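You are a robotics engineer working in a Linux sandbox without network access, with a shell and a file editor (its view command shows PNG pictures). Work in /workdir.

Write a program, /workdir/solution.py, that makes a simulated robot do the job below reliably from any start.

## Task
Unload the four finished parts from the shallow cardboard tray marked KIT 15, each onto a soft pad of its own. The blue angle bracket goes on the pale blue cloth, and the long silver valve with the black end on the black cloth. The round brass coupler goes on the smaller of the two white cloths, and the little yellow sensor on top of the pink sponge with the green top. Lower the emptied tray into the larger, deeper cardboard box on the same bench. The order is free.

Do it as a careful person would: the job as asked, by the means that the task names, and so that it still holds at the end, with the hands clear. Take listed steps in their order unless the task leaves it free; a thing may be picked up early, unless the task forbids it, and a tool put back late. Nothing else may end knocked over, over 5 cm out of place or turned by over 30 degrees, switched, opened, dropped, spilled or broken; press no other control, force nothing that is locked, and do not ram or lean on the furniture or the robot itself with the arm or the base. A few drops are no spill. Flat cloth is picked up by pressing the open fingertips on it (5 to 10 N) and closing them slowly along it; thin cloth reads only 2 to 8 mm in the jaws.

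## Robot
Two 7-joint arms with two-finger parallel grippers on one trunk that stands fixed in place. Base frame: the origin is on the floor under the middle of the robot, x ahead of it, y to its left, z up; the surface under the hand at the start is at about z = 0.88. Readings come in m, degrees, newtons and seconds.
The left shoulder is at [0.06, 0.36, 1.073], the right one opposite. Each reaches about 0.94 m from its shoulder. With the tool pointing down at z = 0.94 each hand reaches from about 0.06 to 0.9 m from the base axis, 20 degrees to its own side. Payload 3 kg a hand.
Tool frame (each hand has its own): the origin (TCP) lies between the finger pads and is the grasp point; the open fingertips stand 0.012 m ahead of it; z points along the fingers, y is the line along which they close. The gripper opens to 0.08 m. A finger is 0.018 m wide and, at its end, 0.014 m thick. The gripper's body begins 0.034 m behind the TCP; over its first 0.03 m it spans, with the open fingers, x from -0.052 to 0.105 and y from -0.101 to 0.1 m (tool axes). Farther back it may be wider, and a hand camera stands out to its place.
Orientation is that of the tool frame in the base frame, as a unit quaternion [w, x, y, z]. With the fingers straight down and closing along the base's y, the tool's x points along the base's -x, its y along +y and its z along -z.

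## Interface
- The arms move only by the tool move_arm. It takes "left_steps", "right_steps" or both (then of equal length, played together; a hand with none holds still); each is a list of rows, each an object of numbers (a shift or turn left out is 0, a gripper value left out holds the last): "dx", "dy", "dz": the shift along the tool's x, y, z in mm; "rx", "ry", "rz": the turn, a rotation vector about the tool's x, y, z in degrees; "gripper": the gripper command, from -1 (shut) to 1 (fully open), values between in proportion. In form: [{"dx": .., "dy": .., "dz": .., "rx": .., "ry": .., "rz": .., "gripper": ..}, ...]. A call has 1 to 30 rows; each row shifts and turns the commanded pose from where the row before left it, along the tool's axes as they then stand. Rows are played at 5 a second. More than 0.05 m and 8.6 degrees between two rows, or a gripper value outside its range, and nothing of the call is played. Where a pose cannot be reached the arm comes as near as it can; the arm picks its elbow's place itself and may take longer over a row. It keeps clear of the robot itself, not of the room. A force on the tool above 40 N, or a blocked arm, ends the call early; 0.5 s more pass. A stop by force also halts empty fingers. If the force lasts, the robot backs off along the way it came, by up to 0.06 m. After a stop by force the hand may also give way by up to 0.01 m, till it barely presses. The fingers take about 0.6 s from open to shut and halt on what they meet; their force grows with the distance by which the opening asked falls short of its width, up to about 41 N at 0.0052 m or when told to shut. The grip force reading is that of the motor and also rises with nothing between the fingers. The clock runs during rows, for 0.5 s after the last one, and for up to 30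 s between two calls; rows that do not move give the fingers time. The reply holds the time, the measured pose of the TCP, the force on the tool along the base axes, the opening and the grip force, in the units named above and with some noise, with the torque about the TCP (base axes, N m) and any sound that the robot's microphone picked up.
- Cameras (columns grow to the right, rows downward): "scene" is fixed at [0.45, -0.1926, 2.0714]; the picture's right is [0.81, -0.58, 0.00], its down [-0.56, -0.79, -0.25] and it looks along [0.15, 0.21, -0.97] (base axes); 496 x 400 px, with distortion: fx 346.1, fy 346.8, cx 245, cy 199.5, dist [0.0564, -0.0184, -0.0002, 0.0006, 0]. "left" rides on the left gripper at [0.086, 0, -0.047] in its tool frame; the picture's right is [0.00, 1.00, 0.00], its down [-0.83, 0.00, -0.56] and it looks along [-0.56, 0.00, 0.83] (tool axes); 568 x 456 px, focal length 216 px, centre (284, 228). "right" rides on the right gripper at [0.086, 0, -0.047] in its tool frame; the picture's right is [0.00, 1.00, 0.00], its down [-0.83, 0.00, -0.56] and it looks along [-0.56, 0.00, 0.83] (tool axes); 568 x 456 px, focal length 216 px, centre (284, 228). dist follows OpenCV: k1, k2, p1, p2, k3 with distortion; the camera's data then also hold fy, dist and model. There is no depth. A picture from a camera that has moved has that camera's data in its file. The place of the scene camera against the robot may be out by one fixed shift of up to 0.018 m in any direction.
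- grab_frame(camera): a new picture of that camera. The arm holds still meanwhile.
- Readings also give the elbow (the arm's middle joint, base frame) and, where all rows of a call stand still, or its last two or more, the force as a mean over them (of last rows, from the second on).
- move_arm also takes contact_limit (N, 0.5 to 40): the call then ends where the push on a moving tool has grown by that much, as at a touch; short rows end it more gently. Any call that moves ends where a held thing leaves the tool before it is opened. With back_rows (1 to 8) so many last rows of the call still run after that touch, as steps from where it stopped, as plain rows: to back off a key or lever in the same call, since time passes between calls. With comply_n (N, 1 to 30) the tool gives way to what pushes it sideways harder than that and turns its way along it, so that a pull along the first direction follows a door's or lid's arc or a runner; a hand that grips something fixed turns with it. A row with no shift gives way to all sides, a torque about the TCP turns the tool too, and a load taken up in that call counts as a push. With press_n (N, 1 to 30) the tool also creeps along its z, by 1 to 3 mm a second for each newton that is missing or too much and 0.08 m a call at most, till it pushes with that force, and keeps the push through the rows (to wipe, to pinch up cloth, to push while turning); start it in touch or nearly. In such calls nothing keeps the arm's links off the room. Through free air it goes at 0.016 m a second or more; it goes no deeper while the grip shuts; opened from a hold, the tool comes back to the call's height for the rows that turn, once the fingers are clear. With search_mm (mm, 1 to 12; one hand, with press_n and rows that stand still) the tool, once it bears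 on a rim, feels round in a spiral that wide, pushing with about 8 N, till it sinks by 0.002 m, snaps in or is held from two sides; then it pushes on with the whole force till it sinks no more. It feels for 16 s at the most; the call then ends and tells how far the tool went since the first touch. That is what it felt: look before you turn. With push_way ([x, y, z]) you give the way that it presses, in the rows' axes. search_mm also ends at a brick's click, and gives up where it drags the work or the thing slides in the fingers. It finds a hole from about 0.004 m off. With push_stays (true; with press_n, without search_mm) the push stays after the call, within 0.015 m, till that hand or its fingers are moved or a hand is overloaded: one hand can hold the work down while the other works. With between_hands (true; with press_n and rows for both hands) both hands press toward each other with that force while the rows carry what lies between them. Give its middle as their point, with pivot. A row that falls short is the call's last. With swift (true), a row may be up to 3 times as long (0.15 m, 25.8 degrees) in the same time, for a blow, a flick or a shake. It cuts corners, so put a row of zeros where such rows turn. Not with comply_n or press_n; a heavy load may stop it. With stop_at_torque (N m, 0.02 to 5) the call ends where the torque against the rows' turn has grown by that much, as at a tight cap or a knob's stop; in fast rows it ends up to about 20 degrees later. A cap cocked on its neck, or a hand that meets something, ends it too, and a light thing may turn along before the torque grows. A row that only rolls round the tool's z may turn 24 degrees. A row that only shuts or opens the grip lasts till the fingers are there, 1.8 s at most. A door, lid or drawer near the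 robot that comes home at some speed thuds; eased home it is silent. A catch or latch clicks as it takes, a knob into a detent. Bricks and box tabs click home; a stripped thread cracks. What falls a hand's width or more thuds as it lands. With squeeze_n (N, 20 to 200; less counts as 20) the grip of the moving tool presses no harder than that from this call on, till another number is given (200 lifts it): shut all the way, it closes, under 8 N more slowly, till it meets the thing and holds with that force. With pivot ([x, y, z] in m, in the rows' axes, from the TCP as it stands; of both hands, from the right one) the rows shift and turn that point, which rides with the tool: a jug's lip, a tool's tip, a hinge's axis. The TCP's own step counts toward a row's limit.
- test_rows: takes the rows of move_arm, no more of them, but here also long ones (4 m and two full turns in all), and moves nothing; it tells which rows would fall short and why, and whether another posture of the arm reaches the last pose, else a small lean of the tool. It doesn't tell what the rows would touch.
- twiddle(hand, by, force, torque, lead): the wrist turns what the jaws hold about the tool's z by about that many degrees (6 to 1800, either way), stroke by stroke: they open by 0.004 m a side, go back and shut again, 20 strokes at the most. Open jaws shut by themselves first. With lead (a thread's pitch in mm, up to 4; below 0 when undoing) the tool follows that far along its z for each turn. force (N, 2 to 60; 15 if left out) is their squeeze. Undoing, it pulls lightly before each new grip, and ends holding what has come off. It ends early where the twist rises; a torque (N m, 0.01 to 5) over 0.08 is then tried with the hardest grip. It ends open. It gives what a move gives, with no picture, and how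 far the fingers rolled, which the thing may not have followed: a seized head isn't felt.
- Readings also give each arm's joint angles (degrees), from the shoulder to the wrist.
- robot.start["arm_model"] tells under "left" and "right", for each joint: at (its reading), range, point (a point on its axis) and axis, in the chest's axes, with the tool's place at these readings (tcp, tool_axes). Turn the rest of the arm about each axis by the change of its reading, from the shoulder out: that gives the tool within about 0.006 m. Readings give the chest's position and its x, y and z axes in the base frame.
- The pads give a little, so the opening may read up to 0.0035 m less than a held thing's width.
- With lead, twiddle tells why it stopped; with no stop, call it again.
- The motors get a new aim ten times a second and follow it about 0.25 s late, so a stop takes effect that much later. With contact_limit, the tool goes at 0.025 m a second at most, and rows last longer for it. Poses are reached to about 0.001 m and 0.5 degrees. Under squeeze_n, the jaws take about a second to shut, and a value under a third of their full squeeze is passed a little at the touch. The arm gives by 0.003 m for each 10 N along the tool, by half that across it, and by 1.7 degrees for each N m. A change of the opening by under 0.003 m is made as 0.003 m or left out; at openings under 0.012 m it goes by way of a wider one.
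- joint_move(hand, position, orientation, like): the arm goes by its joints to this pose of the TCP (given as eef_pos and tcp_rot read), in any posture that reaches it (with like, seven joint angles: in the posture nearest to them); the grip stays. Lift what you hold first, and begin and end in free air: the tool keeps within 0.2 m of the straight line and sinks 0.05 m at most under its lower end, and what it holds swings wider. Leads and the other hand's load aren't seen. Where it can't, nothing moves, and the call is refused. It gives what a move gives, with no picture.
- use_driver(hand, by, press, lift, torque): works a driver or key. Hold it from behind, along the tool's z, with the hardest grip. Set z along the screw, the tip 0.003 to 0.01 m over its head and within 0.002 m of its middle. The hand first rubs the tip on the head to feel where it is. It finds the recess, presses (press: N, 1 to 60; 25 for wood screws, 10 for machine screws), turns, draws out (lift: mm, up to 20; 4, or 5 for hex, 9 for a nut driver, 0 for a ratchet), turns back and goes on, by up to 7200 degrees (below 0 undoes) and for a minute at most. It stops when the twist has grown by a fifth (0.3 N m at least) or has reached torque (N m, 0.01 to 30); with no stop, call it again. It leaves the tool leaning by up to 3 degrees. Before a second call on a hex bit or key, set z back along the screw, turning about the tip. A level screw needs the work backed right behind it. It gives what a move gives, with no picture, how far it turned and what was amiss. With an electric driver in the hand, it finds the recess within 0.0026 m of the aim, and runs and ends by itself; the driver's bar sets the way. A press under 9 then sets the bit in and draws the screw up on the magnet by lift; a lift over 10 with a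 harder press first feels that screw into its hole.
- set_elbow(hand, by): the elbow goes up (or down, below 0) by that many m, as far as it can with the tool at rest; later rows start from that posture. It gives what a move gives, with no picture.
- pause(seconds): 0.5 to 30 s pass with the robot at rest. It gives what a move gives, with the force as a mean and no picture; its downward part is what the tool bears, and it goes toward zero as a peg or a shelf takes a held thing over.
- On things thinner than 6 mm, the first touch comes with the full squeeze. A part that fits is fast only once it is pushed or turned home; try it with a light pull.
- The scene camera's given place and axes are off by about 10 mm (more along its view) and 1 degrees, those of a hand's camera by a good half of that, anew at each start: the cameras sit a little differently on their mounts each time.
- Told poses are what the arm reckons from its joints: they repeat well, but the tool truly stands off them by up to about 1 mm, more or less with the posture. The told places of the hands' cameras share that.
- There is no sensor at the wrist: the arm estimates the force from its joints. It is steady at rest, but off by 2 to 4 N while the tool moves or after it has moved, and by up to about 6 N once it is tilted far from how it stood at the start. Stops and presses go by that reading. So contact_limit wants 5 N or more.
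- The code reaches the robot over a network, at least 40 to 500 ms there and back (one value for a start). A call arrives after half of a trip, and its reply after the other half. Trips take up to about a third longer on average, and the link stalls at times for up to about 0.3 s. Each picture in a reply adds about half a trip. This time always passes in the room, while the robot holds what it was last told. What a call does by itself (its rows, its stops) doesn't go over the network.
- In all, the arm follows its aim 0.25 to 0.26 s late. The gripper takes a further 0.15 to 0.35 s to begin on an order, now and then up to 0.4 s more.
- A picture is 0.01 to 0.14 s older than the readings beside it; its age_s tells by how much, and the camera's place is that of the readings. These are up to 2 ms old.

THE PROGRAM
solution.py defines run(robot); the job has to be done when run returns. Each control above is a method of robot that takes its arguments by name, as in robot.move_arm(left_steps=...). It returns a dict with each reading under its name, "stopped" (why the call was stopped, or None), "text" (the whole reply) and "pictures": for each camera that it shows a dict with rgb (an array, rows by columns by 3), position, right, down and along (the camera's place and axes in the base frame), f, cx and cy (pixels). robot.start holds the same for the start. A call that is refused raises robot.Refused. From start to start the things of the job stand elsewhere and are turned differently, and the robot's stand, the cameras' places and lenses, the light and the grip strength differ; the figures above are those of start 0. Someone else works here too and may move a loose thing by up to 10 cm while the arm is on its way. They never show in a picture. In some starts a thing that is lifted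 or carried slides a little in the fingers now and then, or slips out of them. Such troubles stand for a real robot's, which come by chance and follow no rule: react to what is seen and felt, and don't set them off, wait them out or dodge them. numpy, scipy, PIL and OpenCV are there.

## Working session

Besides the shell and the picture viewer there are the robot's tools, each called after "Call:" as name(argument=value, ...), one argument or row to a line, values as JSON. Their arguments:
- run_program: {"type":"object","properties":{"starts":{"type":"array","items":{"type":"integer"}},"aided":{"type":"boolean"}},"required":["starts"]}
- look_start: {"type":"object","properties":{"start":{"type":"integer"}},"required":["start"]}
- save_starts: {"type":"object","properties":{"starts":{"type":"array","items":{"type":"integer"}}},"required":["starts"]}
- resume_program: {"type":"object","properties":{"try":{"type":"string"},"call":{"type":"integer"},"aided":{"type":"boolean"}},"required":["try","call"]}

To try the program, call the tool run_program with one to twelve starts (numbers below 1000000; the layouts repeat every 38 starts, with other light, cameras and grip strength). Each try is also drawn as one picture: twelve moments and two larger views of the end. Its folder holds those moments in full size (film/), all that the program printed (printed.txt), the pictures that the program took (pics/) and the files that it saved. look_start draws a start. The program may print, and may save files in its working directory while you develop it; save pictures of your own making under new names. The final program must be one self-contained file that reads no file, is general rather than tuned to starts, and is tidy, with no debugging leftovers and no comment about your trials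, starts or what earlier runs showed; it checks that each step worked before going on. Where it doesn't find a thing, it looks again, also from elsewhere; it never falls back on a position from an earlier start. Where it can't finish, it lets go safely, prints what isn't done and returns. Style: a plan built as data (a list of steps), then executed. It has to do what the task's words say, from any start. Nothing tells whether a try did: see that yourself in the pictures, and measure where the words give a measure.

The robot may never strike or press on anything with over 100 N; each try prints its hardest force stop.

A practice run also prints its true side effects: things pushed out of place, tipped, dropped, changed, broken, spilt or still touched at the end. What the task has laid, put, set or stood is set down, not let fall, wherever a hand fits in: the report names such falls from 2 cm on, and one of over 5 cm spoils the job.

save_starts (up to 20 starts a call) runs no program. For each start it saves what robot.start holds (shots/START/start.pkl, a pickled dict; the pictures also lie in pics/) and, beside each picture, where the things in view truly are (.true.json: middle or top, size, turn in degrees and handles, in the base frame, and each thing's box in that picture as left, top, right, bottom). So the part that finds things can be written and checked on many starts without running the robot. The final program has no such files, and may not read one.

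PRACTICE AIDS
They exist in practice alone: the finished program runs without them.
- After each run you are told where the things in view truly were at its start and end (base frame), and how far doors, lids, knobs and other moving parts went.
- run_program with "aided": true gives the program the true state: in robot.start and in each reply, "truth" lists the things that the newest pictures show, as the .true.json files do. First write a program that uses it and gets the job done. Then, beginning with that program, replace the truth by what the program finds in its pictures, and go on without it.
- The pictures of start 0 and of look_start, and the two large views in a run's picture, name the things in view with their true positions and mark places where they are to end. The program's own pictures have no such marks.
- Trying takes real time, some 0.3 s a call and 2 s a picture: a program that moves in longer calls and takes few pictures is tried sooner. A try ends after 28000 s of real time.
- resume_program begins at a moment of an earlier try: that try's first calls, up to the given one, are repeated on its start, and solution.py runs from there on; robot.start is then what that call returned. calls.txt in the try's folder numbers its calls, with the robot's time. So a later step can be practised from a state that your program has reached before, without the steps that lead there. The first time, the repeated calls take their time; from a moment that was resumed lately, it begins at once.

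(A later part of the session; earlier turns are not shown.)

Call:
run_program(
  starts=[28,29,30,31,32,33,34,35,36,37],
  aided=false,
)

```text
start 28: the program ran to its end; ended at 257 s after 121 calls; force stops 0; side effects: none; picture: runs/027_start28/film.png
truly, at the start (base frame, m): angle bracket middle [0.43, 0.209, 0.906], turned -90.0 degrees; test square middle [0.8, 0.16, 0.88], its own corners [[0.907, 0.047, 0.88], [0.913, 0.267, 0.88], [0.693, 0.273, 0.88], [0.687, 0.053, 0.88]], 100% lying open; solenoid valve middle [0.352, 0.094, 0.904], turned -90.0 degrees; test square middle [0.8, -0.11, 0.88], its own corners [[0.9, -0.23, 0.88], [0.92, -0.01, 0.88], [0.7, 0.01, 0.88], [0.68, -0.21, 0.88]], 100% lying open; air coupler middle [0.427, 0.099, 0.903], turned -90.0 degrees; shop rag middle [0.843, 0.418, 0.881], its own corners [[0.758, 0.494, 0.881], [0.767, 0.337, 0.881], [0.924, 0.343, 0.881], [0.915, 0.501, 0.881]], 100% lying open; proximity sensor middle [0.355, 0.204, 0.895], turned -90.0 degrees; scouring sponge middle [0.314, 0.606, 0.896]; kit box middle [0.393, 0.15, 0.902], turned -90.0 degrees; shipping box middle [0.49, -0.384, 0.925], turned 101.0 degrees; ink tub middle [0.355, -0.132, 1.636], turned 115.0 degrees; ink tub middle [0.355, 0.282, 1.636], turned 90.0 degrees; mixer hood middle [0.59, 0.6, 1.083], turned to -0.0 degrees (shut 0.0, open 80.0); ink tub middle [0.355, 0.007, 1.636], turned 91.0 degrees; ink tub middle [0.355, 0.136, 1.636], turned 100.0 degrees; ink tub middle [0.355, -0.26, 1.636], turned 107.0 degrees
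truly, at the end (base frame, m): angle bracket middle [0.8, 0.159, 0.903], turned -17.0 degrees; test square middle [0.8, 0.16, 0.88], its own corners [[0.907, 0.047, 0.88], [0.913, 0.267, 0.88], [0.693, 0.273, 0.88], [0.687, 0.053, 0.88]], 100% lying open; solenoid valve middle [0.799, -0.11, 0.9], turned -126.0 degrees; test square middle [0.8, -0.11, 0.88], its own corners [[0.9, -0.23, 0.88], [0.92, -0.01, 0.88], [0.7, 0.01, 0.88], [0.68, -0.21, 0.88]], 100% lying open; air coupler middle [0.847, 0.417, 0.9], turned -161.0 degrees; shop rag middle [0.843, 0.418, 0.881], its own corners [[0.758, 0.494, 0.881], [0.767, 0.337, 0.881], [0.924, 0.343, 0.881], [0.915, 0.501, 0.881]], 100% lying open; proximity sensor middle [0.315, 0.603, 0.923], turned 142.0 degrees; scouring sponge middle [0.314, 0.606, 0.896]; kit box middle [0.501, -0.383, 0.906], turned 101.0 degrees; shipping box middle [0.49, -0.384, 0.925], turned 101.0 degrees; mixer hood middle [0.59, 0.6, 1.083], turned to -0.0 degrees (shut 0.0, open 80.0); mixer turntable middle [0.56, 0.6, 0.992], turned to 0.0 degrees (shut 0.0, open 360.0); ink mixer speed dial middle [0.704, 0.515, 0.936], turned to -0.0 degrees (shut 0.0, open 60.0)
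truly, parts that move: mixer hood turns from 0 (shut) to 80 (open) degrees: -0 at the start, -0 to -0 on the way, -0 at the end; mixer turntable turns from 0 (shut) to 360 (open) degrees: 0 at the start, 0 to 0 on the way, 0 at the end; ink mixer speed dial turns from 0 (shut) to 60 (open) degrees: -0 at the start, -0 to -0 on the way, -0 at the end; ink mixer mix button slides from 0 (shut) to 4 (open) mm: -0 at the start, -0 to -0 on the way, -0 at the end
done: bracket to the blue cloth
done: valve to the black cloth
done: coupler to the small white cloth
done: sensor to the sponge
done: tray to the box

start 29: the program ran to its end; ended at 227 s after 126 calls; force stops 0; side effects: none; picture: runs/027_start29/film.png
truly, at the start (base frame, m): angle bracket middle [0.763, -0.036, 0.906], turned 90.0 degrees; test square middle [0.5, -0.16, 0.88], its own corners [[0.393, -0.047, 0.88], [0.387, -0.266, 0.88], [0.607, -0.273, 0.88], [0.613, -0.053, 0.88]], 100% lying open; solenoid valve middle [0.841, 0.079, 0.904], turned 90.0 degrees; test square middle [0.5, 0.11, 0.88], its own corners [[0.4, 0.23, 0.88], [0.38, 0.011, 0.88], [0.6, -0.009, 0.88], [0.619, 0.21, 0.88]], 100% lying open; air coupler middle [0.766, 0.074, 0.903], turned 90.0 degrees; shop rag middle [0.457, -0.418, 0.881], its own corners [[0.542, -0.494, 0.881], [0.533, -0.337, 0.881], [0.376, -0.343, 0.881], [0.385, -0.5, 0.881]], 100% lying open; proximity sensor middle [0.838, -0.031, 0.895], turned 90.0 degrees; scouring sponge middle [0.713, -0.228, 0.896]; kit box middle [0.8, 0.023, 0.902], turned 90.0 degrees; shipping box middle [0.79, 0.401, 0.925], turned -168.0 degrees; test square middle [0.5, 0.38, 0.88], its own corners [[0.385, 0.485, 0.88], [0.395,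 0.265, 0.88], [0.615, 0.275, 0.88], [0.605, 0.495, 0.88]], 100% lying open; ink mixer speed dial middle [0.596, -0.514, 0.936], turned to -0.0 degrees (shut 0.0, open 60.0)
truly, at the end (base frame, m): angle bracket middle [0.501, -0.161, 0.903], turned 73.0 degrees; test square middle [0.5, -0.16, 0.88], its own corners [[0.393, -0.047, 0.88], [0.387, -0.266, 0.88], [0.607, -0.273, 0.88], [0.613, -0.053, 0.88]], 100% lying open; solenoid valve middle [0.5, 0.112, 0.9], turned 85.0 degrees; test square middle [0.5, 0.11, 0.88], its own corners [[0.4, 0.23, 0.88], [0.38, 0.011, 0.88], [0.6, -0.009, 0.88], [0.619, 0.21, 0.88]], 100% lying open; air coupler middle [0.455, -0.418, 0.9], turned 51.0 degrees; shop rag middle [0.457, -0.418, 0.881], its own corners [[0.542, -0.494, 0.881], [0.533, -0.337, 0.881], [0.376, -0.343, 0.881], [0.385, -0.5, 0.881]], 100% lying open; proximity sensor middle [0.714, -0.231, 0.923], turned 83.0 degrees; scouring sponge middle [0.713, -0.228, 0.896]; kit box middle [0.787, 0.412, 0.906], turned -168.0 degrees; shipping box middle [0.79, 0.401, 0.925], turned -168.0 degrees; ink mixer speed dial middle [0.596, -0.514, 0.936], turned to -0.0 degrees (shut 0.0, open 60.0); test square middle [0.5, 0.38, 0.88], its own corners [[0.385, 0.485, 0.88], [0.395, 0.265, 0.88], [0.615, 0.275, 0.88], [0.605, 0.495, 0.88]], 100% lying open; mixer hood middle [0.71, -0.6, 1.083], turned to -0.0 degrees (shut 0.0, open 80.0); ink mixer mix button middle [0.602, -0.685, 0.944], slid to -0.0 (shut 0.0, open 0.004); mixer turntable middle [0.74, -0.6, 0.992], turned to 0.0 degrees (shut 0.0, open 360.0)
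truly, parts that move: ink mixer speed dial turns from 0 (shut) to 60 (open) degrees: -0 at the start, -0 to -0 on the way, -0 at the end; mixer hood turns from 0 (shut) to 80 (open) degrees: -0 at the start, -0 to -0 on the way, -0 at the end; mixer turntable turns from 0 (shut) to 360 (open) degrees: 0 at the start, 0 to 0 on the way, 0 at the end; ink mixer mix button slides from 0 (shut) to 4 (open) mm: -0 at the start, -0 to -0 on the way, -0 at the end
the bracket lies differently now
done: bracket to the blue cloth
done: valve to the black cloth
done: coupler to the small white cloth
done: sensor to the sponge
done: tray to the box

start 30: the program ran to its end; ended at 201 s after 108 calls; force stops 0; side effects: none; picture: runs/027_start30/film.png
truly, at the start (base frame, m): angle bracket middle [0.663, -0.095, 0.906], turned 90.0 degrees; test square middle [0.4, -0.16, 0.88], its own corners [[0.293, -0.047, 0.88], [0.287, -0.266, 0.88], [0.507, -0.273, 0.88], [0.513, -0.053, 0.88]], 100% lying open; solenoid valve middle [0.741, 0.02, 0.904], turned 90.0 degrees; test square middle [0.4, 0.11, 0.88], its own corners [[0.3, 0.23, 0.88], [0.28, 0.011, 0.88], [0.5, -0.009, 0.88], [0.519, 0.21, 0.88]], 100% lying open; air coupler middle [0.666, 0.015, 0.903], turned 90.0 degrees; shop rag middle [0.357, -0.418, 0.881], its own corners [[0.442, -0.494, 0.881], [0.433, -0.337, 0.881], [0.276, -0.343, 0.881], [0.285, -0.5, 0.881]], 100% lying open; proximity sensor middle [0.738, -0.09, 0.895], turned 90.0 degrees; scouring sponge middle [0.868, -0.153, 0.896]; kit box middle [0.7, -0.036, 0.902], turned 90.0 degrees; shipping box middle [0.74, 0.411, 0.925], turned 118.0 degrees; test square middle [0.4, 0.38, 0.88], its own corners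 [[0.285, 0.485, 0.88], [0.295, 0.265, 0.88], [0.515, 0.275, 0.88], [0.505, 0.495, 0.88]], 100% lying open; mixer hood middle [0.61, -0.6, 1.083], turned to -0.0 degrees (shut 0.0, open 80.0); ink mixer speed dial middle [0.496, -0.515, 0.936], turned to -0.0 degrees (shut 0.0, open 60.0)
truly, at the end (base frame, m): angle bracket middle [0.401, -0.161, 0.903], turned 73.0 degrees; test square middle [0.4, -0.16, 0.88], its own corners [[0.293, -0.047, 0.88], [0.287, -0.266, 0.88], [0.507, -0.273, 0.88], [0.513, -0.053, 0.88]], 100% lying open; solenoid valve middle [0.4, 0.111, 0.9], turned 85.0 degrees; test square middle [0.4, 0.11, 0.88], its own corners [[0.3, 0.23, 0.88], [0.28, 0.011, 0.88], [0.499, -0.009, 0.88], [0.519, 0.21, 0.88]], 100% lying open; air coupler middle [0.354, -0.419, 0.9], turned 34.0 degrees; shop rag middle [0.357, -0.418, 0.881], its own corners [[0.442, -0.494, 0.881], [0.433, -0.337, 0.881], [0.276, -0.343, 0.881], [0.285, -0.5, 0.881]], 100% lying open; proximity sensor middle [0.87, -0.154, 0.923], turned 33.0 degrees; scouring sponge middle [0.868, -0.153, 0.896]; kit box middle [0.749, 0.418, 0.906], turned 119.0 degrees; shipping box middle [0.74, 0.411, 0.925], turned 118.0 degrees; mixer hood middle [0.61, -0.6, 1.083], turned to -0.0 degrees (shut 0.0, open 80.0); ink mixer speed dial middle [0.496, -0.515, 0.936], turned to -0.0 degrees (shut 0.0, open 60.0); test square middle [0.4, 0.38, 0.88], its own corners [[0.285, 0.485, 0.88], [0.295, 0.265, 0.88], [0.515, 0.275, 0.88], [0.505, 0.495, 0.88]], 100% lying open; ink mixer mix button middle [0.502, -0.685, 0.944], slid to -0.0 (shut 0.0, open 0.004); mixer turntable middle [0.64, -0.6, 0.992], turned to 0.0 degrees (shut 0.0, open 360.0); ink batch tub middle [0.402, -0.851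, 0.936], turned -95.0 degrees
truly, parts that move: mixer hood turns from 0 (shut) to 80 (open) degrees: -0 at the start, -0 to -0 on the way, -0 at the end; ink mixer speed dial turns from 0 (shut) to 60 (open) degrees: -0 at the start, -0 to -0 on the way, -0 at the end; ink mixer mix button slides from 0 (shut) to 4 (open) mm: -0 at the start, -0 to -0 on the way, -0 at the end; mixer turntable turns from 0 (shut) to 360 (open) degrees: 0 at the start, 0 to 0 on the way, 0 at the end
the bracket lies differently now
done: bracket to the blue cloth
done: valve to the black cloth
done: coupler to the small white cloth
done: sensor to the sponge
done: tray to the box

start 31: the program ran to its end; ended at 379 s after 158 calls; force stops 0; side effects: none; picture: runs/027_start31/film.png
truly, at the start (base frame, m): angle bracket middle [0.713, 0.035, 0.906], turned 90.0 degrees; test square middle [0.45, -0.11, 0.88], its own corners [[0.343, 0.003, 0.88], [0.337, -0.216, 0.88], [0.557, -0.223, 0.88], [0.563, -0.003, 0.88]], 100% lying open; solenoid valve middle [0.791, 0.15, 0.904], turned 90.0 degrees; test square middle [0.45, 0.16, 0.88], its own corners [[0.35, 0.28, 0.88], [0.33, 0.061, 0.88], [0.55, 0.041, 0.88], [0.569, 0.26, 0.88]], 100% lying open; air coupler middle [0.716, 0.145, 0.903], turned 90.0 degrees; shop rag middle [0.407, -0.368, 0.881], its own corners [[0.492, -0.444, 0.881], [0.483, -0.287, 0.881], [0.326, -0.293, 0.881], [0.335, -0.45, 0.881]], 100% lying open; proximity sensor middle [0.788, 0.04, 0.895], turned 90.0 degrees; scouring sponge middle [0.724, -0.307, 0.896]; kit box middle [0.75, 0.094, 0.902], turned 90.0 degrees; shipping box middle [0.779, 0.394, 0.925], turned -88.0 degrees; mixer hood middle [0.66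, -0.55, 1.083], turned to -0.0 degrees (shut 0.0, open 80.0); test square middle [0.45, 0.43, 0.88], its own corners [[0.335, 0.535, 0.88], [0.345, 0.315, 0.88], [0.565, 0.325, 0.88], [0.555, 0.545, 0.88]], 100% lying open; ink mixer speed dial middle [0.546, -0.464, 0.936], turned to -0.0 degrees (shut 0.0, open 60.0)
truly, at the end (base frame, m): angle bracket middle [0.454, -0.11, 0.903], turned 73.0 degrees; test square middle [0.45, -0.11, 0.88], its own corners [[0.343, 0.003, 0.88], [0.337, -0.216, 0.88], [0.557, -0.223, 0.88], [0.563, -0.003, 0.88]], 100% lying open; solenoid valve middle [0.45, 0.161, 0.9], turned 71.0 degrees; test square middle [0.45, 0.16, 0.88], its own corners [[0.35, 0.279, 0.88], [0.33, 0.06, 0.88], [0.549, 0.04, 0.88], [0.569, 0.259, 0.88]], 100% lying open; air coupler middle [0.409, -0.37, 0.9], turned -152.0 degrees; shop rag middle [0.407, -0.368, 0.881], its own corners [[0.492, -0.444, 0.881], [0.483, -0.287, 0.881], [0.326, -0.293, 0.881], [0.335, -0.45, 0.881]], 100% lying open; proximity sensor middle [0.725, -0.304, 0.923], turned 42.0 degrees; scouring sponge middle [0.724, -0.307, 0.896]; kit box middle [0.788, 0.397, 0.906], turned 93.0 degrees; shipping box middle [0.779, 0.394, 0.925], turned -88.0 degrees; mixer hood middle [0.66, -0.55, 1.083], turned to -0.0 degrees (shut 0.0, open 80.0); ink mixer speed dial middle [0.546, -0.464, 0.936], turned to -0.0 degrees (shut 0.0, open 60.0); test square middle [0.45, 0.43, 0.88], its own corners [[0.335, 0.535, 0.88], [0.345, 0.315, 0.88], [0.565, 0.325, 0.88], [0.555, 0.545, 0.88]], 100% lying open; ink mixer mix button middle [0.552, -0.635, 0.944], slid to -0.0 (shut 0.0, open 0.004); mixer turntable middle [0.69, -0.55, 0.992], turned to 0.0 degrees (shut 0.0, open 360.0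); ink batch tub middle [0.452, -0.801, 0.936], turned -95.0 degrees
truly, parts that move: mixer hood turns from 0 (shut) to 80 (open) degrees: -0 at the start, -0 to -0 on the way, -0 at the end; ink mixer speed dial turns from 0 (shut) to 60 (open) degrees: -0 at the start, -0 to -0 on the way, -0 at the end; mixer turntable turns from 0 (shut) to 360 (open) degrees: 0 at the start, 0 to 0 on the way, 0 at the end; ink mixer mix button slides from 0 (shut) to 4 (open) mm: -0 at the start, -0 to -0 on the way, -0 at the end
the valve slipped out of the fingers
the valve slipped out of the fingers
the sensor lies differently now
done: bracket to the blue cloth
done: valve to the black cloth
done: coupler to the small white cloth
done: sensor to the sponge
done: tray to the box

start 32: the program ran to its end; ended at 239 s after 112 calls; force stops 0; side effects: none; picture: runs/027_start32/film.png
truly, at the start (base frame, m): angle bracket middle [0.565, 0.209, 0.906], turned -90.0 degrees; test square middle [0.9, 0.16, 0.88], its own corners [[1.007, 0.046, 0.88], [1.013, 0.266, 0.88], [0.793, 0.273, 0.88], [0.787, 0.053, 0.88]], 100% lying open; solenoid valve middle [0.487, 0.094, 0.904], turned -90.0 degrees; test square middle [0.9, -0.11, 0.88], its own corners [[0.999, -0.23, 0.88], [1.02, -0.011, 0.88], [0.8, 0.009, 0.88], [0.78, -0.21, 0.88]], 100% lying open; air coupler middle [0.562, 0.099, 0.903], turned -90.0 degrees; shop rag middle [0.943, 0.418, 0.881], its own corners [[0.858, 0.494, 0.881], [0.867, 0.337, 0.881], [1.024, 0.343, 0.881], [1.015, 0.5, 0.881]], 100% lying open; proximity sensor middle [0.49, 0.204, 0.895], turned -90.0 degrees; scouring sponge middle [0.385, 0.504, 0.896]; kit box middle [0.528, 0.15, 0.902], turned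 -90.0 degrees; shipping box middle [0.513, -0.329, 0.925], turned 82.0 degrees; mixer hood middle [0.69, 0.6, 1.083], turned to -0.0 degrees (shut 0.0, open 80.0); mixer turntable middle [0.66, 0.6, 0.992], turned to 0.0 degrees (shut 0.0, open 360.0); ink mixer speed dial middle [0.804, 0.515, 0.936], turned to -0.0 degrees (shut 0.0, open 60.0)
truly, at the end (base frame, m): angle bracket middle [0.9, 0.159, 0.903], turned 163.0 degrees; test square middle [0.9, 0.16, 0.88], its own corners [[1.007, 0.046, 0.88], [1.013, 0.266, 0.88], [0.793, 0.273, 0.88], [0.787, 0.053, 0.88]], 100% lying open; solenoid valve middle [0.879, -0.11, 0.9], turned 10.0 degrees; test square middle [0.9, -0.11, 0.88], its own corners [[0.999, -0.23, 0.88], [1.02, -0.011, 0.88], [0.8, 0.009, 0.88], [0.78, -0.21, 0.88]], 100% lying open; air coupler middle [0.929, 0.405, 0.901], turned 31.0 degrees; shop rag middle [0.943, 0.418, 0.881], its own corners [[0.858, 0.494, 0.881], [0.867, 0.337, 0.881], [1.024, 0.343, 0.881], [1.015, 0.5, 0.881]], 100% lying open; kit box middle [0.512, -0.317, 0.906], turned -98.0 degrees; shipping box middle [0.513, -0.329, 0.925], turned 82.0 degrees; mixer hood middle [0.69, 0.6, 1.083], turned to -0.0 degrees (shut 0.0, open 80.0)
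truly, parts that move: mixer hood turns from 0 (shut) to 80 (open) degrees: -0 at the start, -0 to -0 on the way, -0 at the end; mixer turntable turns from 0 (shut) to 360 (open) degrees: 0 at the start, 0 to 0 on the way, 0 at the end; ink mixer speed dial turns from 0 (shut) to 60 (open) degrees: -0 at the start, -0 to -0 on the way, -0 at the end
done: bracket to the blue cloth
done: valve to the black cloth
done: coupler to the small white cloth
done: sensor to the sponge
done: tray to the box

start 33: the program ran to its end; ended at 251 s after 114 calls; force stops 0; side effects: none; picture: runs/027_start33/film.png
truly, at the start (base frame, m): angle bracket middle [0.637, 0.173, 0.906], turned -90.0 degrees; test square middle [0.9, 0.16, 0.88], its own corners [[1.007, 0.047, 0.88], [1.013, 0.267, 0.88], [0.793, 0.273, 0.88], [0.787, 0.053, 0.88]], 100% lying open; solenoid valve middle [0.559, 0.058, 0.904], turned -90.0 degrees; test square middle [0.9, -0.11, 0.88], its own corners [[1.0, -0.23, 0.88], [1.02, -0.01, 0.88], [0.8, 0.01, 0.88], [0.78, -0.21, 0.88]], 100% lying open; air coupler middle [0.634, 0.063, 0.903], turned -90.0 degrees; shop rag middle [0.943, 0.418, 0.881], its own corners [[0.858, 0.494, 0.881], [0.867, 0.337, 0.881], [1.024, 0.343, 0.881], [1.015, 0.501, 0.881]], 100% lying open; proximity sensor middle [0.562, 0.168, 0.895], turned -90.0 degrees; scouring sponge middle [0.485, 0.331, 0.896]; kit box middle [0.6, 0.114, 0.902], turned -90.0 degrees; shipping box middle [0.561, -0.277, 0.925], turned 156.0 degrees; ink tub middle [0.455, 0.136, 1.636], turned 100.0 degrees; mixer hood middle [0.69, 0.6, 1.083], turned to -0.0 degrees (shut 0.0, open 80.0)
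truly, at the end (base frame, m): angle bracket middle [0.902, 0.16, 0.903], turned 74.0 degrees; test square middle [0.9, 0.16, 0.88], its own corners [[1.007, 0.047, 0.88], [1.013, 0.267, 0.88], [0.793, 0.273, 0.88], [0.787, 0.053, 0.88]], 100% lying open; solenoid valve middle [0.877, -0.109, 0.9], turned 10.0 degrees; test square middle [0.9, -0.11, 0.88], its own corners [[1.0, -0.23, 0.88], [1.02, -0.01, 0.88], [0.801, 0.01, 0.88], [0.78, -0.21, 0.88]], 100% lying open; air coupler middle [0.929, 0.406, 0.901], turned 32.0 degrees; shop rag middle [0.943, 0.418, 0.881], its own corners [[0.858, 0.494, 0.881], [0.867, 0.337, 0.881], [1.024, 0.343, 0.881], [1.015, 0.501, 0.881]], 100% lying open; proximity sensor middle [0.485, 0.33, 0.923], turned 12.0 degrees; scouring sponge middle [0.485, 0.331, 0.896]; kit box middle [0.555, -0.286, 0.906], turned 156.0 degrees; shipping box middle [0.561, -0.277, 0.925], turned 156.0 degrees; mixer hood middle [0.69, 0.6, 1.083], turned to -0.0 degrees (shut 0.0, open 80.0); mixer turntable middle [0.66, 0.6, 0.992], turned to 0.0 degrees (shut 0.0, open 360.0); ink tub middle [0.455, -0.4, 1.636], turned 74.0 degrees
truly, parts that move: mixer hood turns from 0 (shut) to 80 (open) degrees: -0 at the start, -0 to -0 on the way, -0 at the end; ink mixer speed dial turns from 0 (shut) to 60 (open) degrees: -0 at the start, -0 to -0 on the way, -0 at the end; mixer turntable turns from 0 (shut) to 360 (open) degrees: 0 at the start, 0 to 0 on the way, 0 at the end
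done: bracket to the blue cloth
done: valve to the black cloth
done: coupler to the small white cloth
done: sensor to the sponge
done: tray to the box

start 34: the program ran to its end; ended at 234 s after 114 calls; force stops 0; side effects: none; picture: runs/027_start34/film.png
truly, at the start (base frame, m): angle bracket middle [0.637, 0.106, 0.906], turned -90.0 degrees; test square middle [0.9, 0.16, 0.88], its own corners [[1.007, 0.046, 0.88], [1.013, 0.266, 0.88], [0.793, 0.273, 0.88], [0.787, 0.053, 0.88]], 100% lying open; solenoid valve middle [0.559, -0.009, 0.904], turned -90.0 degrees; test square middle [0.9, -0.11, 0.88], its own corners [[0.999, -0.23, 0.88], [1.02, -0.011, 0.88], [0.8, 0.009, 0.88], [0.78, -0.21, 0.88]], 100% lying open; air coupler middle [0.634, -0.004, 0.903], turned -90.0 degrees; shop rag middle [0.943, 0.418, 0.881], its own corners [[0.858, 0.494, 0.881], [0.867, 0.337, 0.881], [1.024, 0.343, 0.881], [1.015, 0.5, 0.881]], 100% lying open; proximity sensor middle [0.562, 0.101, 0.895], turned -90.0 degrees; scouring sponge middle [0.688, 0.349, 0.896]; kit box middle [0.6, 0.047, 0.902], turned -90.0 degrees; shipping box middle [0.561, -0.392, 0.925], turned -82.0 degrees; mixer hood middle [0.69, 0.6, 1.083], turned to -0.0 degrees (shut 0.0, open 80.0)
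truly, at the end (base frame, m): angle bracket middle [0.902, 0.159, 0.903], turned 75.0 degrees; test square middle [0.9, 0.16, 0.88], its own corners [[1.007, 0.046, 0.88], [1.013, 0.266, 0.88], [0.794, 0.273, 0.88], [0.787, 0.053, 0.88]], 100% lying open; solenoid valve middle [0.878, -0.111, 0.9], turned 10.0 degrees; test square middle [0.9, -0.11, 0.88], its own corners [[0.999, -0.23, 0.88], [1.02, -0.011, 0.88], [0.8, 0.009, 0.88], [0.78, -0.21, 0.88]], 100% lying open; air coupler middle [0.929, 0.404, 0.901], turned 30.0 degrees; shop rag middle [0.943, 0.418, 0.881], its own corners [[0.858, 0.494, 0.881], [0.867, 0.337, 0.881], [1.024, 0.343, 0.881], [1.015, 0.5, 0.881]], 100% lying open; proximity sensor middle [0.688, 0.351, 0.923], turned -11.0 degrees; scouring sponge middle [0.688, 0.349, 0.896]; kit box middle [0.569, -0.391, 0.906], turned -81.0 degrees; shipping box middle [0.561, -0.392, 0.925], turned -82.0 degrees; mixer hood middle [0.69, 0.6, 1.083], turned to -0.0 degrees (shut 0.0, open 80.0); mixer turntable middle [0.66, 0.6, 0.992], turned to 0.0 degrees (shut 0.0, open 360.0)
truly, parts that move: mixer hood turns from 0 (shut) to 80 (open) degrees: -0 at the start, -0 to -0 on the way, -0 at the end; ink mixer speed dial turns from 0 (shut) to 60 (open) degrees: -0 at the start, -0 to -0 on the way, -0 at the end; mixer turntable turns from 0 (shut) to 360 (open) degrees: 0 at the start, 0 to 0 on the way, 0 at the end
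done: bracket to the blue cloth
done: valve to the black cloth
done: coupler to the small white cloth
done: sensor to the sponge
done: tray to the box

start 35: the program ran to its end; ended at 235 s after 126 calls; force stops 0; side effects: none; picture: runs/027_start35/film.png
truly, at the start (base frame, m): angle bracket middle [0.713, -0.067, 0.906], turned 90.0 degrees; test square middle [0.45, -0.21, 0.88], its own corners [[0.343, -0.097, 0.88], [0.337, -0.317, 0.88], [0.557, -0.323, 0.88], [0.563, -0.103, 0.88]], 100% lying open; solenoid valve middle [0.791, 0.048, 0.904], turned 90.0 degrees; test square middle [0.45, 0.06, 0.88], its own corners [[0.35, 0.18, 0.88], [0.33, -0.04, 0.88], [0.55, -0.06, 0.88], [0.57, 0.16, 0.88]], 100% lying open; air coupler middle [0.716, 0.043, 0.903], turned 90.0 degrees; shop rag middle [0.407, -0.468, 0.881], its own corners [[0.492, -0.544, 0.881], [0.483, -0.387, 0.881], [0.326, -0.393, 0.881], [0.335, -0.551, 0.881]], 100% lying open; proximity sensor middle [0.788, -0.062, 0.895], turned 90.0 degrees; scouring sponge middle [0.627, -0.245, 0.896]; kit box middle [0.75, -0.008, 0.902], turned 90.0 degrees; shipping box middle [0.8, 0.36, 0.925], turned 27.0 degrees; mixer hood middle [0.66, -0.65, 1.083], turned to -0.0 degrees (shut 0.0, open 80.0); ink mixer speed dial middle [0.546, -0.565, 0.936], turned to -0.0 degrees (shut 0.0, open 60.0); test square middle [0.45, 0.33, 0.88], its own corners [[0.335, 0.435, 0.88], [0.345, 0.215, 0.88], [0.565, 0.225, 0.88], [0.555, 0.445, 0.88]], 100% lying open; mixer turntable middle [0.69, -0.65, 0.992], turned to 0.0 degrees (shut 0.0, open 360.0)
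truly, at the end (base frame, m): angle bracket middle [0.452, -0.209, 0.903], turned 88.0 degrees; test square middle [0.45, -0.21, 0.88], its own corners [[0.343, -0.097, 0.88], [0.337, -0.317, 0.88], [0.557, -0.323, 0.88], [0.563, -0.103, 0.88]], 100% lying open; solenoid valve middle [0.451, 0.062, 0.9], turned 84.0 degrees; test square middle [0.45, 0.06, 0.88], its own corners [[0.35, 0.18, 0.88], [0.33, -0.04, 0.88], [0.55, -0.06, 0.88], [0.57, 0.16, 0.88]], 100% lying open; air coupler middle [0.404, -0.467, 0.9], turned -13.0 degrees; shop rag middle [0.407, -0.468, 0.881], its own corners [[0.492, -0.544, 0.881], [0.483, -0.387, 0.881], [0.326, -0.393, 0.881], [0.335, -0.551, 0.881]], 100% lying open; proximity sensor middle [0.625, -0.246, 0.923], turned 33.0 degrees; scouring sponge middle [0.627, -0.245, 0.896]; kit box middle [0.807, 0.352, 0.906], turned 28.0 degrees; shipping box middle [0.8, 0.36, 0.925], turned 27.0 degrees; ink mixer speed dial middle [0.546, -0.565, 0.936], turned to -0.0 degrees (shut 0.0, open 60.0); mixer hood middle [0.66, -0.65, 1.083], turned to -0.0 degrees (shut 0.0, open 80.0); test square middle [0.45, 0.33, 0.88], its own corners [[0.335, 0.435, 0.88], [0.345, 0.215, 0.88], [0.565, 0.225, 0.88], [0.555, 0.445, 0.88]], 100% lying open; ink mixer mix button middle [0.552, -0.735, 0.944], slid to -0.0 (shut 0.0, open 0.004); mixer turntable middle [0.69, -0.65, 0.992], turned to 0.0 degrees (shut 0.0, open 360.0)
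truly, parts that move: mixer hood turns from 0 (shut) to 80 (open) degrees: -0 at the start, -0 to -0 on the way, -0 at the end; ink mixer speed dial turns from 0 (shut) to 60 (open) degrees: -0 at the start, -0 to -0 on the way, -0 at the end; mixer turntable turns from 0 (shut) to 360 (open) degrees: 0 at the start, 0 to 0 on the way, 0 at the end; ink mixer mix button slides from 0 (shut) to 4 (open) mm: -0 at the start, -0 to -0 on the way, -0 at the end
the bracket lies differently now
the valve lies differently now
the valve slipped out of the fingers
done: bracket to the blue cloth
done: valve to the black cloth
done: coupler to the small white cloth
done: sensor to the sponge
done: tray to the box

start 36: the program ran to its end; ended at 288 s after 136 calls; force stops 0; side effects: none; picture: runs/027_start36/film.png
truly, at the start (base frame, m): angle bracket middle [0.637, 0.093, 0.906], turned -90.0 degrees; test square middle [0.9, 0.21, 0.88], its own corners [[1.007, 0.096, 0.88], [1.013, 0.316, 0.88], [0.793, 0.323, 0.88], [0.787, 0.103, 0.88]], 100% lying open; solenoid valve middle [0.559, -0.022, 0.904], turned -90.0 degrees; test square middle [0.9, -0.06, 0.88], its own corners [[0.999, -0.18, 0.88], [1.02, 0.039, 0.88], [0.8, 0.059, 0.88], [0.78, -0.16, 0.88]], 100% lying open; air coupler middle [0.634, -0.017, 0.903], turned -90.0 degrees; shop rag middle [0.943, 0.468, 0.881], its own corners [[0.858, 0.544, 0.881], [0.867, 0.387, 0.881], [1.024, 0.393, 0.881], [1.015, 0.55, 0.881]], 100% lying open; proximity sensor middle [0.562, 0.088, 0.895], turned -90.0 degrees; scouring sponge middle [0.511, 0.448, 0.896]; kit box middle [0.6, 0.034, 0.902], turned -90.0 degrees; shipping box middle [0.628, -0.397, 0.925], turned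 -2.0 degrees; ink tub middle [0.455, -0.21, 1.636], turned 107.0 degrees; mixer hood middle [0.69, 0.65, 1.083], turned to -0.0 degrees (shut 0.0, open 80.0); ink tub middle [0.455, -0.082, 1.636], turned 115.0 degrees; mixer turntable middle [0.66, 0.65, 0.992], turned to 0.0 degrees (shut 0.0, open 360.0)
truly, at the end (base frame, m): angle bracket middle [0.899, 0.209, 0.903], turned 73.0 degrees; test square middle [0.9, 0.21, 0.88], its own corners [[1.007, 0.096, 0.88], [1.013, 0.316, 0.88], [0.794, 0.323, 0.88], [0.787, 0.103, 0.88]], 100% lying open; solenoid valve middle [0.88, -0.06, 0.9], turned 25.0 degrees; test square middle [0.9, -0.06, 0.88], its own corners [[0.999, -0.18, 0.88], [1.02, 0.039, 0.88], [0.8, 0.059, 0.88], [0.78, -0.16, 0.88]], 100% lying open; air coupler middle [0.934, 0.457, 0.9], turned -83.0 degrees; shop rag middle [0.943, 0.468, 0.881], its own corners [[0.858, 0.544, 0.881], [0.867, 0.387, 0.881], [1.024, 0.393, 0.881], [1.015, 0.55, 0.881]], 100% lying open; proximity sensor middle [0.509, 0.444, 0.923], turned 19.0 degrees; scouring sponge middle [0.511, 0.448, 0.896]; kit box middle [0.625, -0.409, 0.906], turned 178.0 degrees; shipping box middle [0.628, -0.397, 0.925], turned -2.0 degrees; mixer hood middle [0.69, 0.65, 1.083], turned to -0.0 degrees (shut 0.0, open 80.0); mixer turntable middle [0.66, 0.65, 0.992], turned to 0.0 degrees (shut 0.0, open 360.0)
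truly, parts that move: mixer hood turns from 0 (shut) to 80 (open) degrees: -0 at the start, -0 to -0 on the way, -0 at the end; mixer turntable turns from 0 (shut) to 360 (open) degrees: 0 at the start, 0 to 0 on the way, 0 at the end; ink mixer speed dial turns from 0 (shut) to 60 (open) degrees: -0 at the start, -0 to -0 on the way, -0 at the end
the valve is no longer where it was
done: bracket to the blue cloth
done: valve to the black cloth
done: coupler to the small white cloth
done: sensor to the sponge
done: tray to the box

start 37: the program ran to its end; ended at 204 s after 113 calls; force stops 0; side effects: none; picture: runs/027_start37/film.png
truly, at the start (base frame, m): angle bracket middle [0.663, -0.154, 0.906], turned 90.0 degrees; test square middle [0.4, -0.16, 0.88], its own corners [[0.293, -0.047, 0.88], [0.287, -0.267, 0.88], [0.507, -0.273, 0.88], [0.513, -0.053, 0.88]], 100% lying open; solenoid valve middle [0.741, -0.039, 0.904], turned 90.0 degrees; test square middle [0.4, 0.11, 0.88], its own corners [[0.3, 0.23, 0.88], [0.28, 0.01, 0.88], [0.5, -0.01, 0.88], [0.52, 0.21, 0.88]], 100% lying open; air coupler middle [0.666, -0.044, 0.903], turned 90.0 degrees; shop rag middle [0.357, -0.418, 0.881], its own corners [[0.442, -0.494, 0.881], [0.433, -0.337, 0.881], [0.276, -0.343, 0.881], [0.285, -0.501, 0.881]], 100% lying open; proximity sensor middle [0.738, -0.149, 0.895], turned 90.0 degrees; scouring sponge middle [0.898, -0.143, 0.896]; kit box middle [0.7, -0.095, 0.902], turned 90.0 degrees; shipping box middle [0.788, 0.252, 0.925], turned 74.0 degrees
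truly, at the end (base frame, m): angle bracket middle [0.402, -0.158, 0.903], turned 102.0 degrees; test square middle [0.4, -0.16, 0.88], its own corners [[0.293, -0.047, 0.88], [0.287, -0.267, 0.88], [0.507, -0.273, 0.88], [0.513, -0.053, 0.88]], 100% lying open; solenoid valve middle [0.4, 0.11, 0.9], turned 114.0 degrees; test square middle [0.4, 0.11, 0.88], its own corners [[0.3, 0.23, 0.88], [0.28, 0.01, 0.88], [0.5, -0.01, 0.88], [0.52, 0.21, 0.88]], 100% lying open; air coupler middle [0.353, -0.418, 0.9], turned -57.0 degrees; shop rag middle [0.357, -0.418, 0.881], its own corners [[0.442, -0.494, 0.881], [0.433, -0.337, 0.881], [0.276, -0.343, 0.881], [0.285, -0.501, 0.881]], 100% lying open; proximity sensor middle [0.896, -0.144, 0.923], turned -5.0 degrees; scouring sponge middle [0.898, -0.143, 0.896]; kit box middle [0.799, 0.251, 0.906], turned 74.0 degrees; shipping box middle [0.788, 0.252, 0.925], turned 74.0 degrees; mixer hood middle [0.61, -0.6, 1.083], turned to -0.0 degrees (shut 0.0, open 80.0); ink mixer speed dial middle [0.496, -0.515, 0.936], turned to -0.0 degrees (shut 0.0, open 60.0); test square middle [0.4, 0.38, 0.88], its own corners [[0.285, 0.485, 0.88], [0.295, 0.265, 0.88], [0.515, 0.275, 0.88], [0.505, 0.495, 0.88]], 100% lying open; ink mixer mix button middle [0.502, -0.685, 0.944], slid to -0.0 (shut 0.0, open 0.004); mixer turntable middle [0.64, -0.6, 0.992], turned to 0.0 degrees (shut 0.0, open 360.0); ink batch tub middle [0.402, -0.851, 0.936], turned -95.0 degrees
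truly, parts that move: ink mixer speed dial turns from 0 (shut) to 60 (open) degrees: -0 at the start, -0 to -0 on the way, -0 at the end; mixer hood turns from 0 (shut) to 80 (open) degrees: -0 at the start, -0 to -0 on the way, -0 at the end; mixer turntable turns from 0 (shut) to 360 (open) degrees: 0 at the start, 0 to 0 on the way, 0 at the end; ink mixer mix button slides from 0 (shut) to 4 (open) mm: -0 at the start, -0 to -0 on the way, -0 at the end
the bracket lies differently now
the valve lies differently now
done: bracket to the blue cloth
done: valve to the black cloth
done: coupler to the small white cloth
done: sensor to the sponge
done: tray to the box
```

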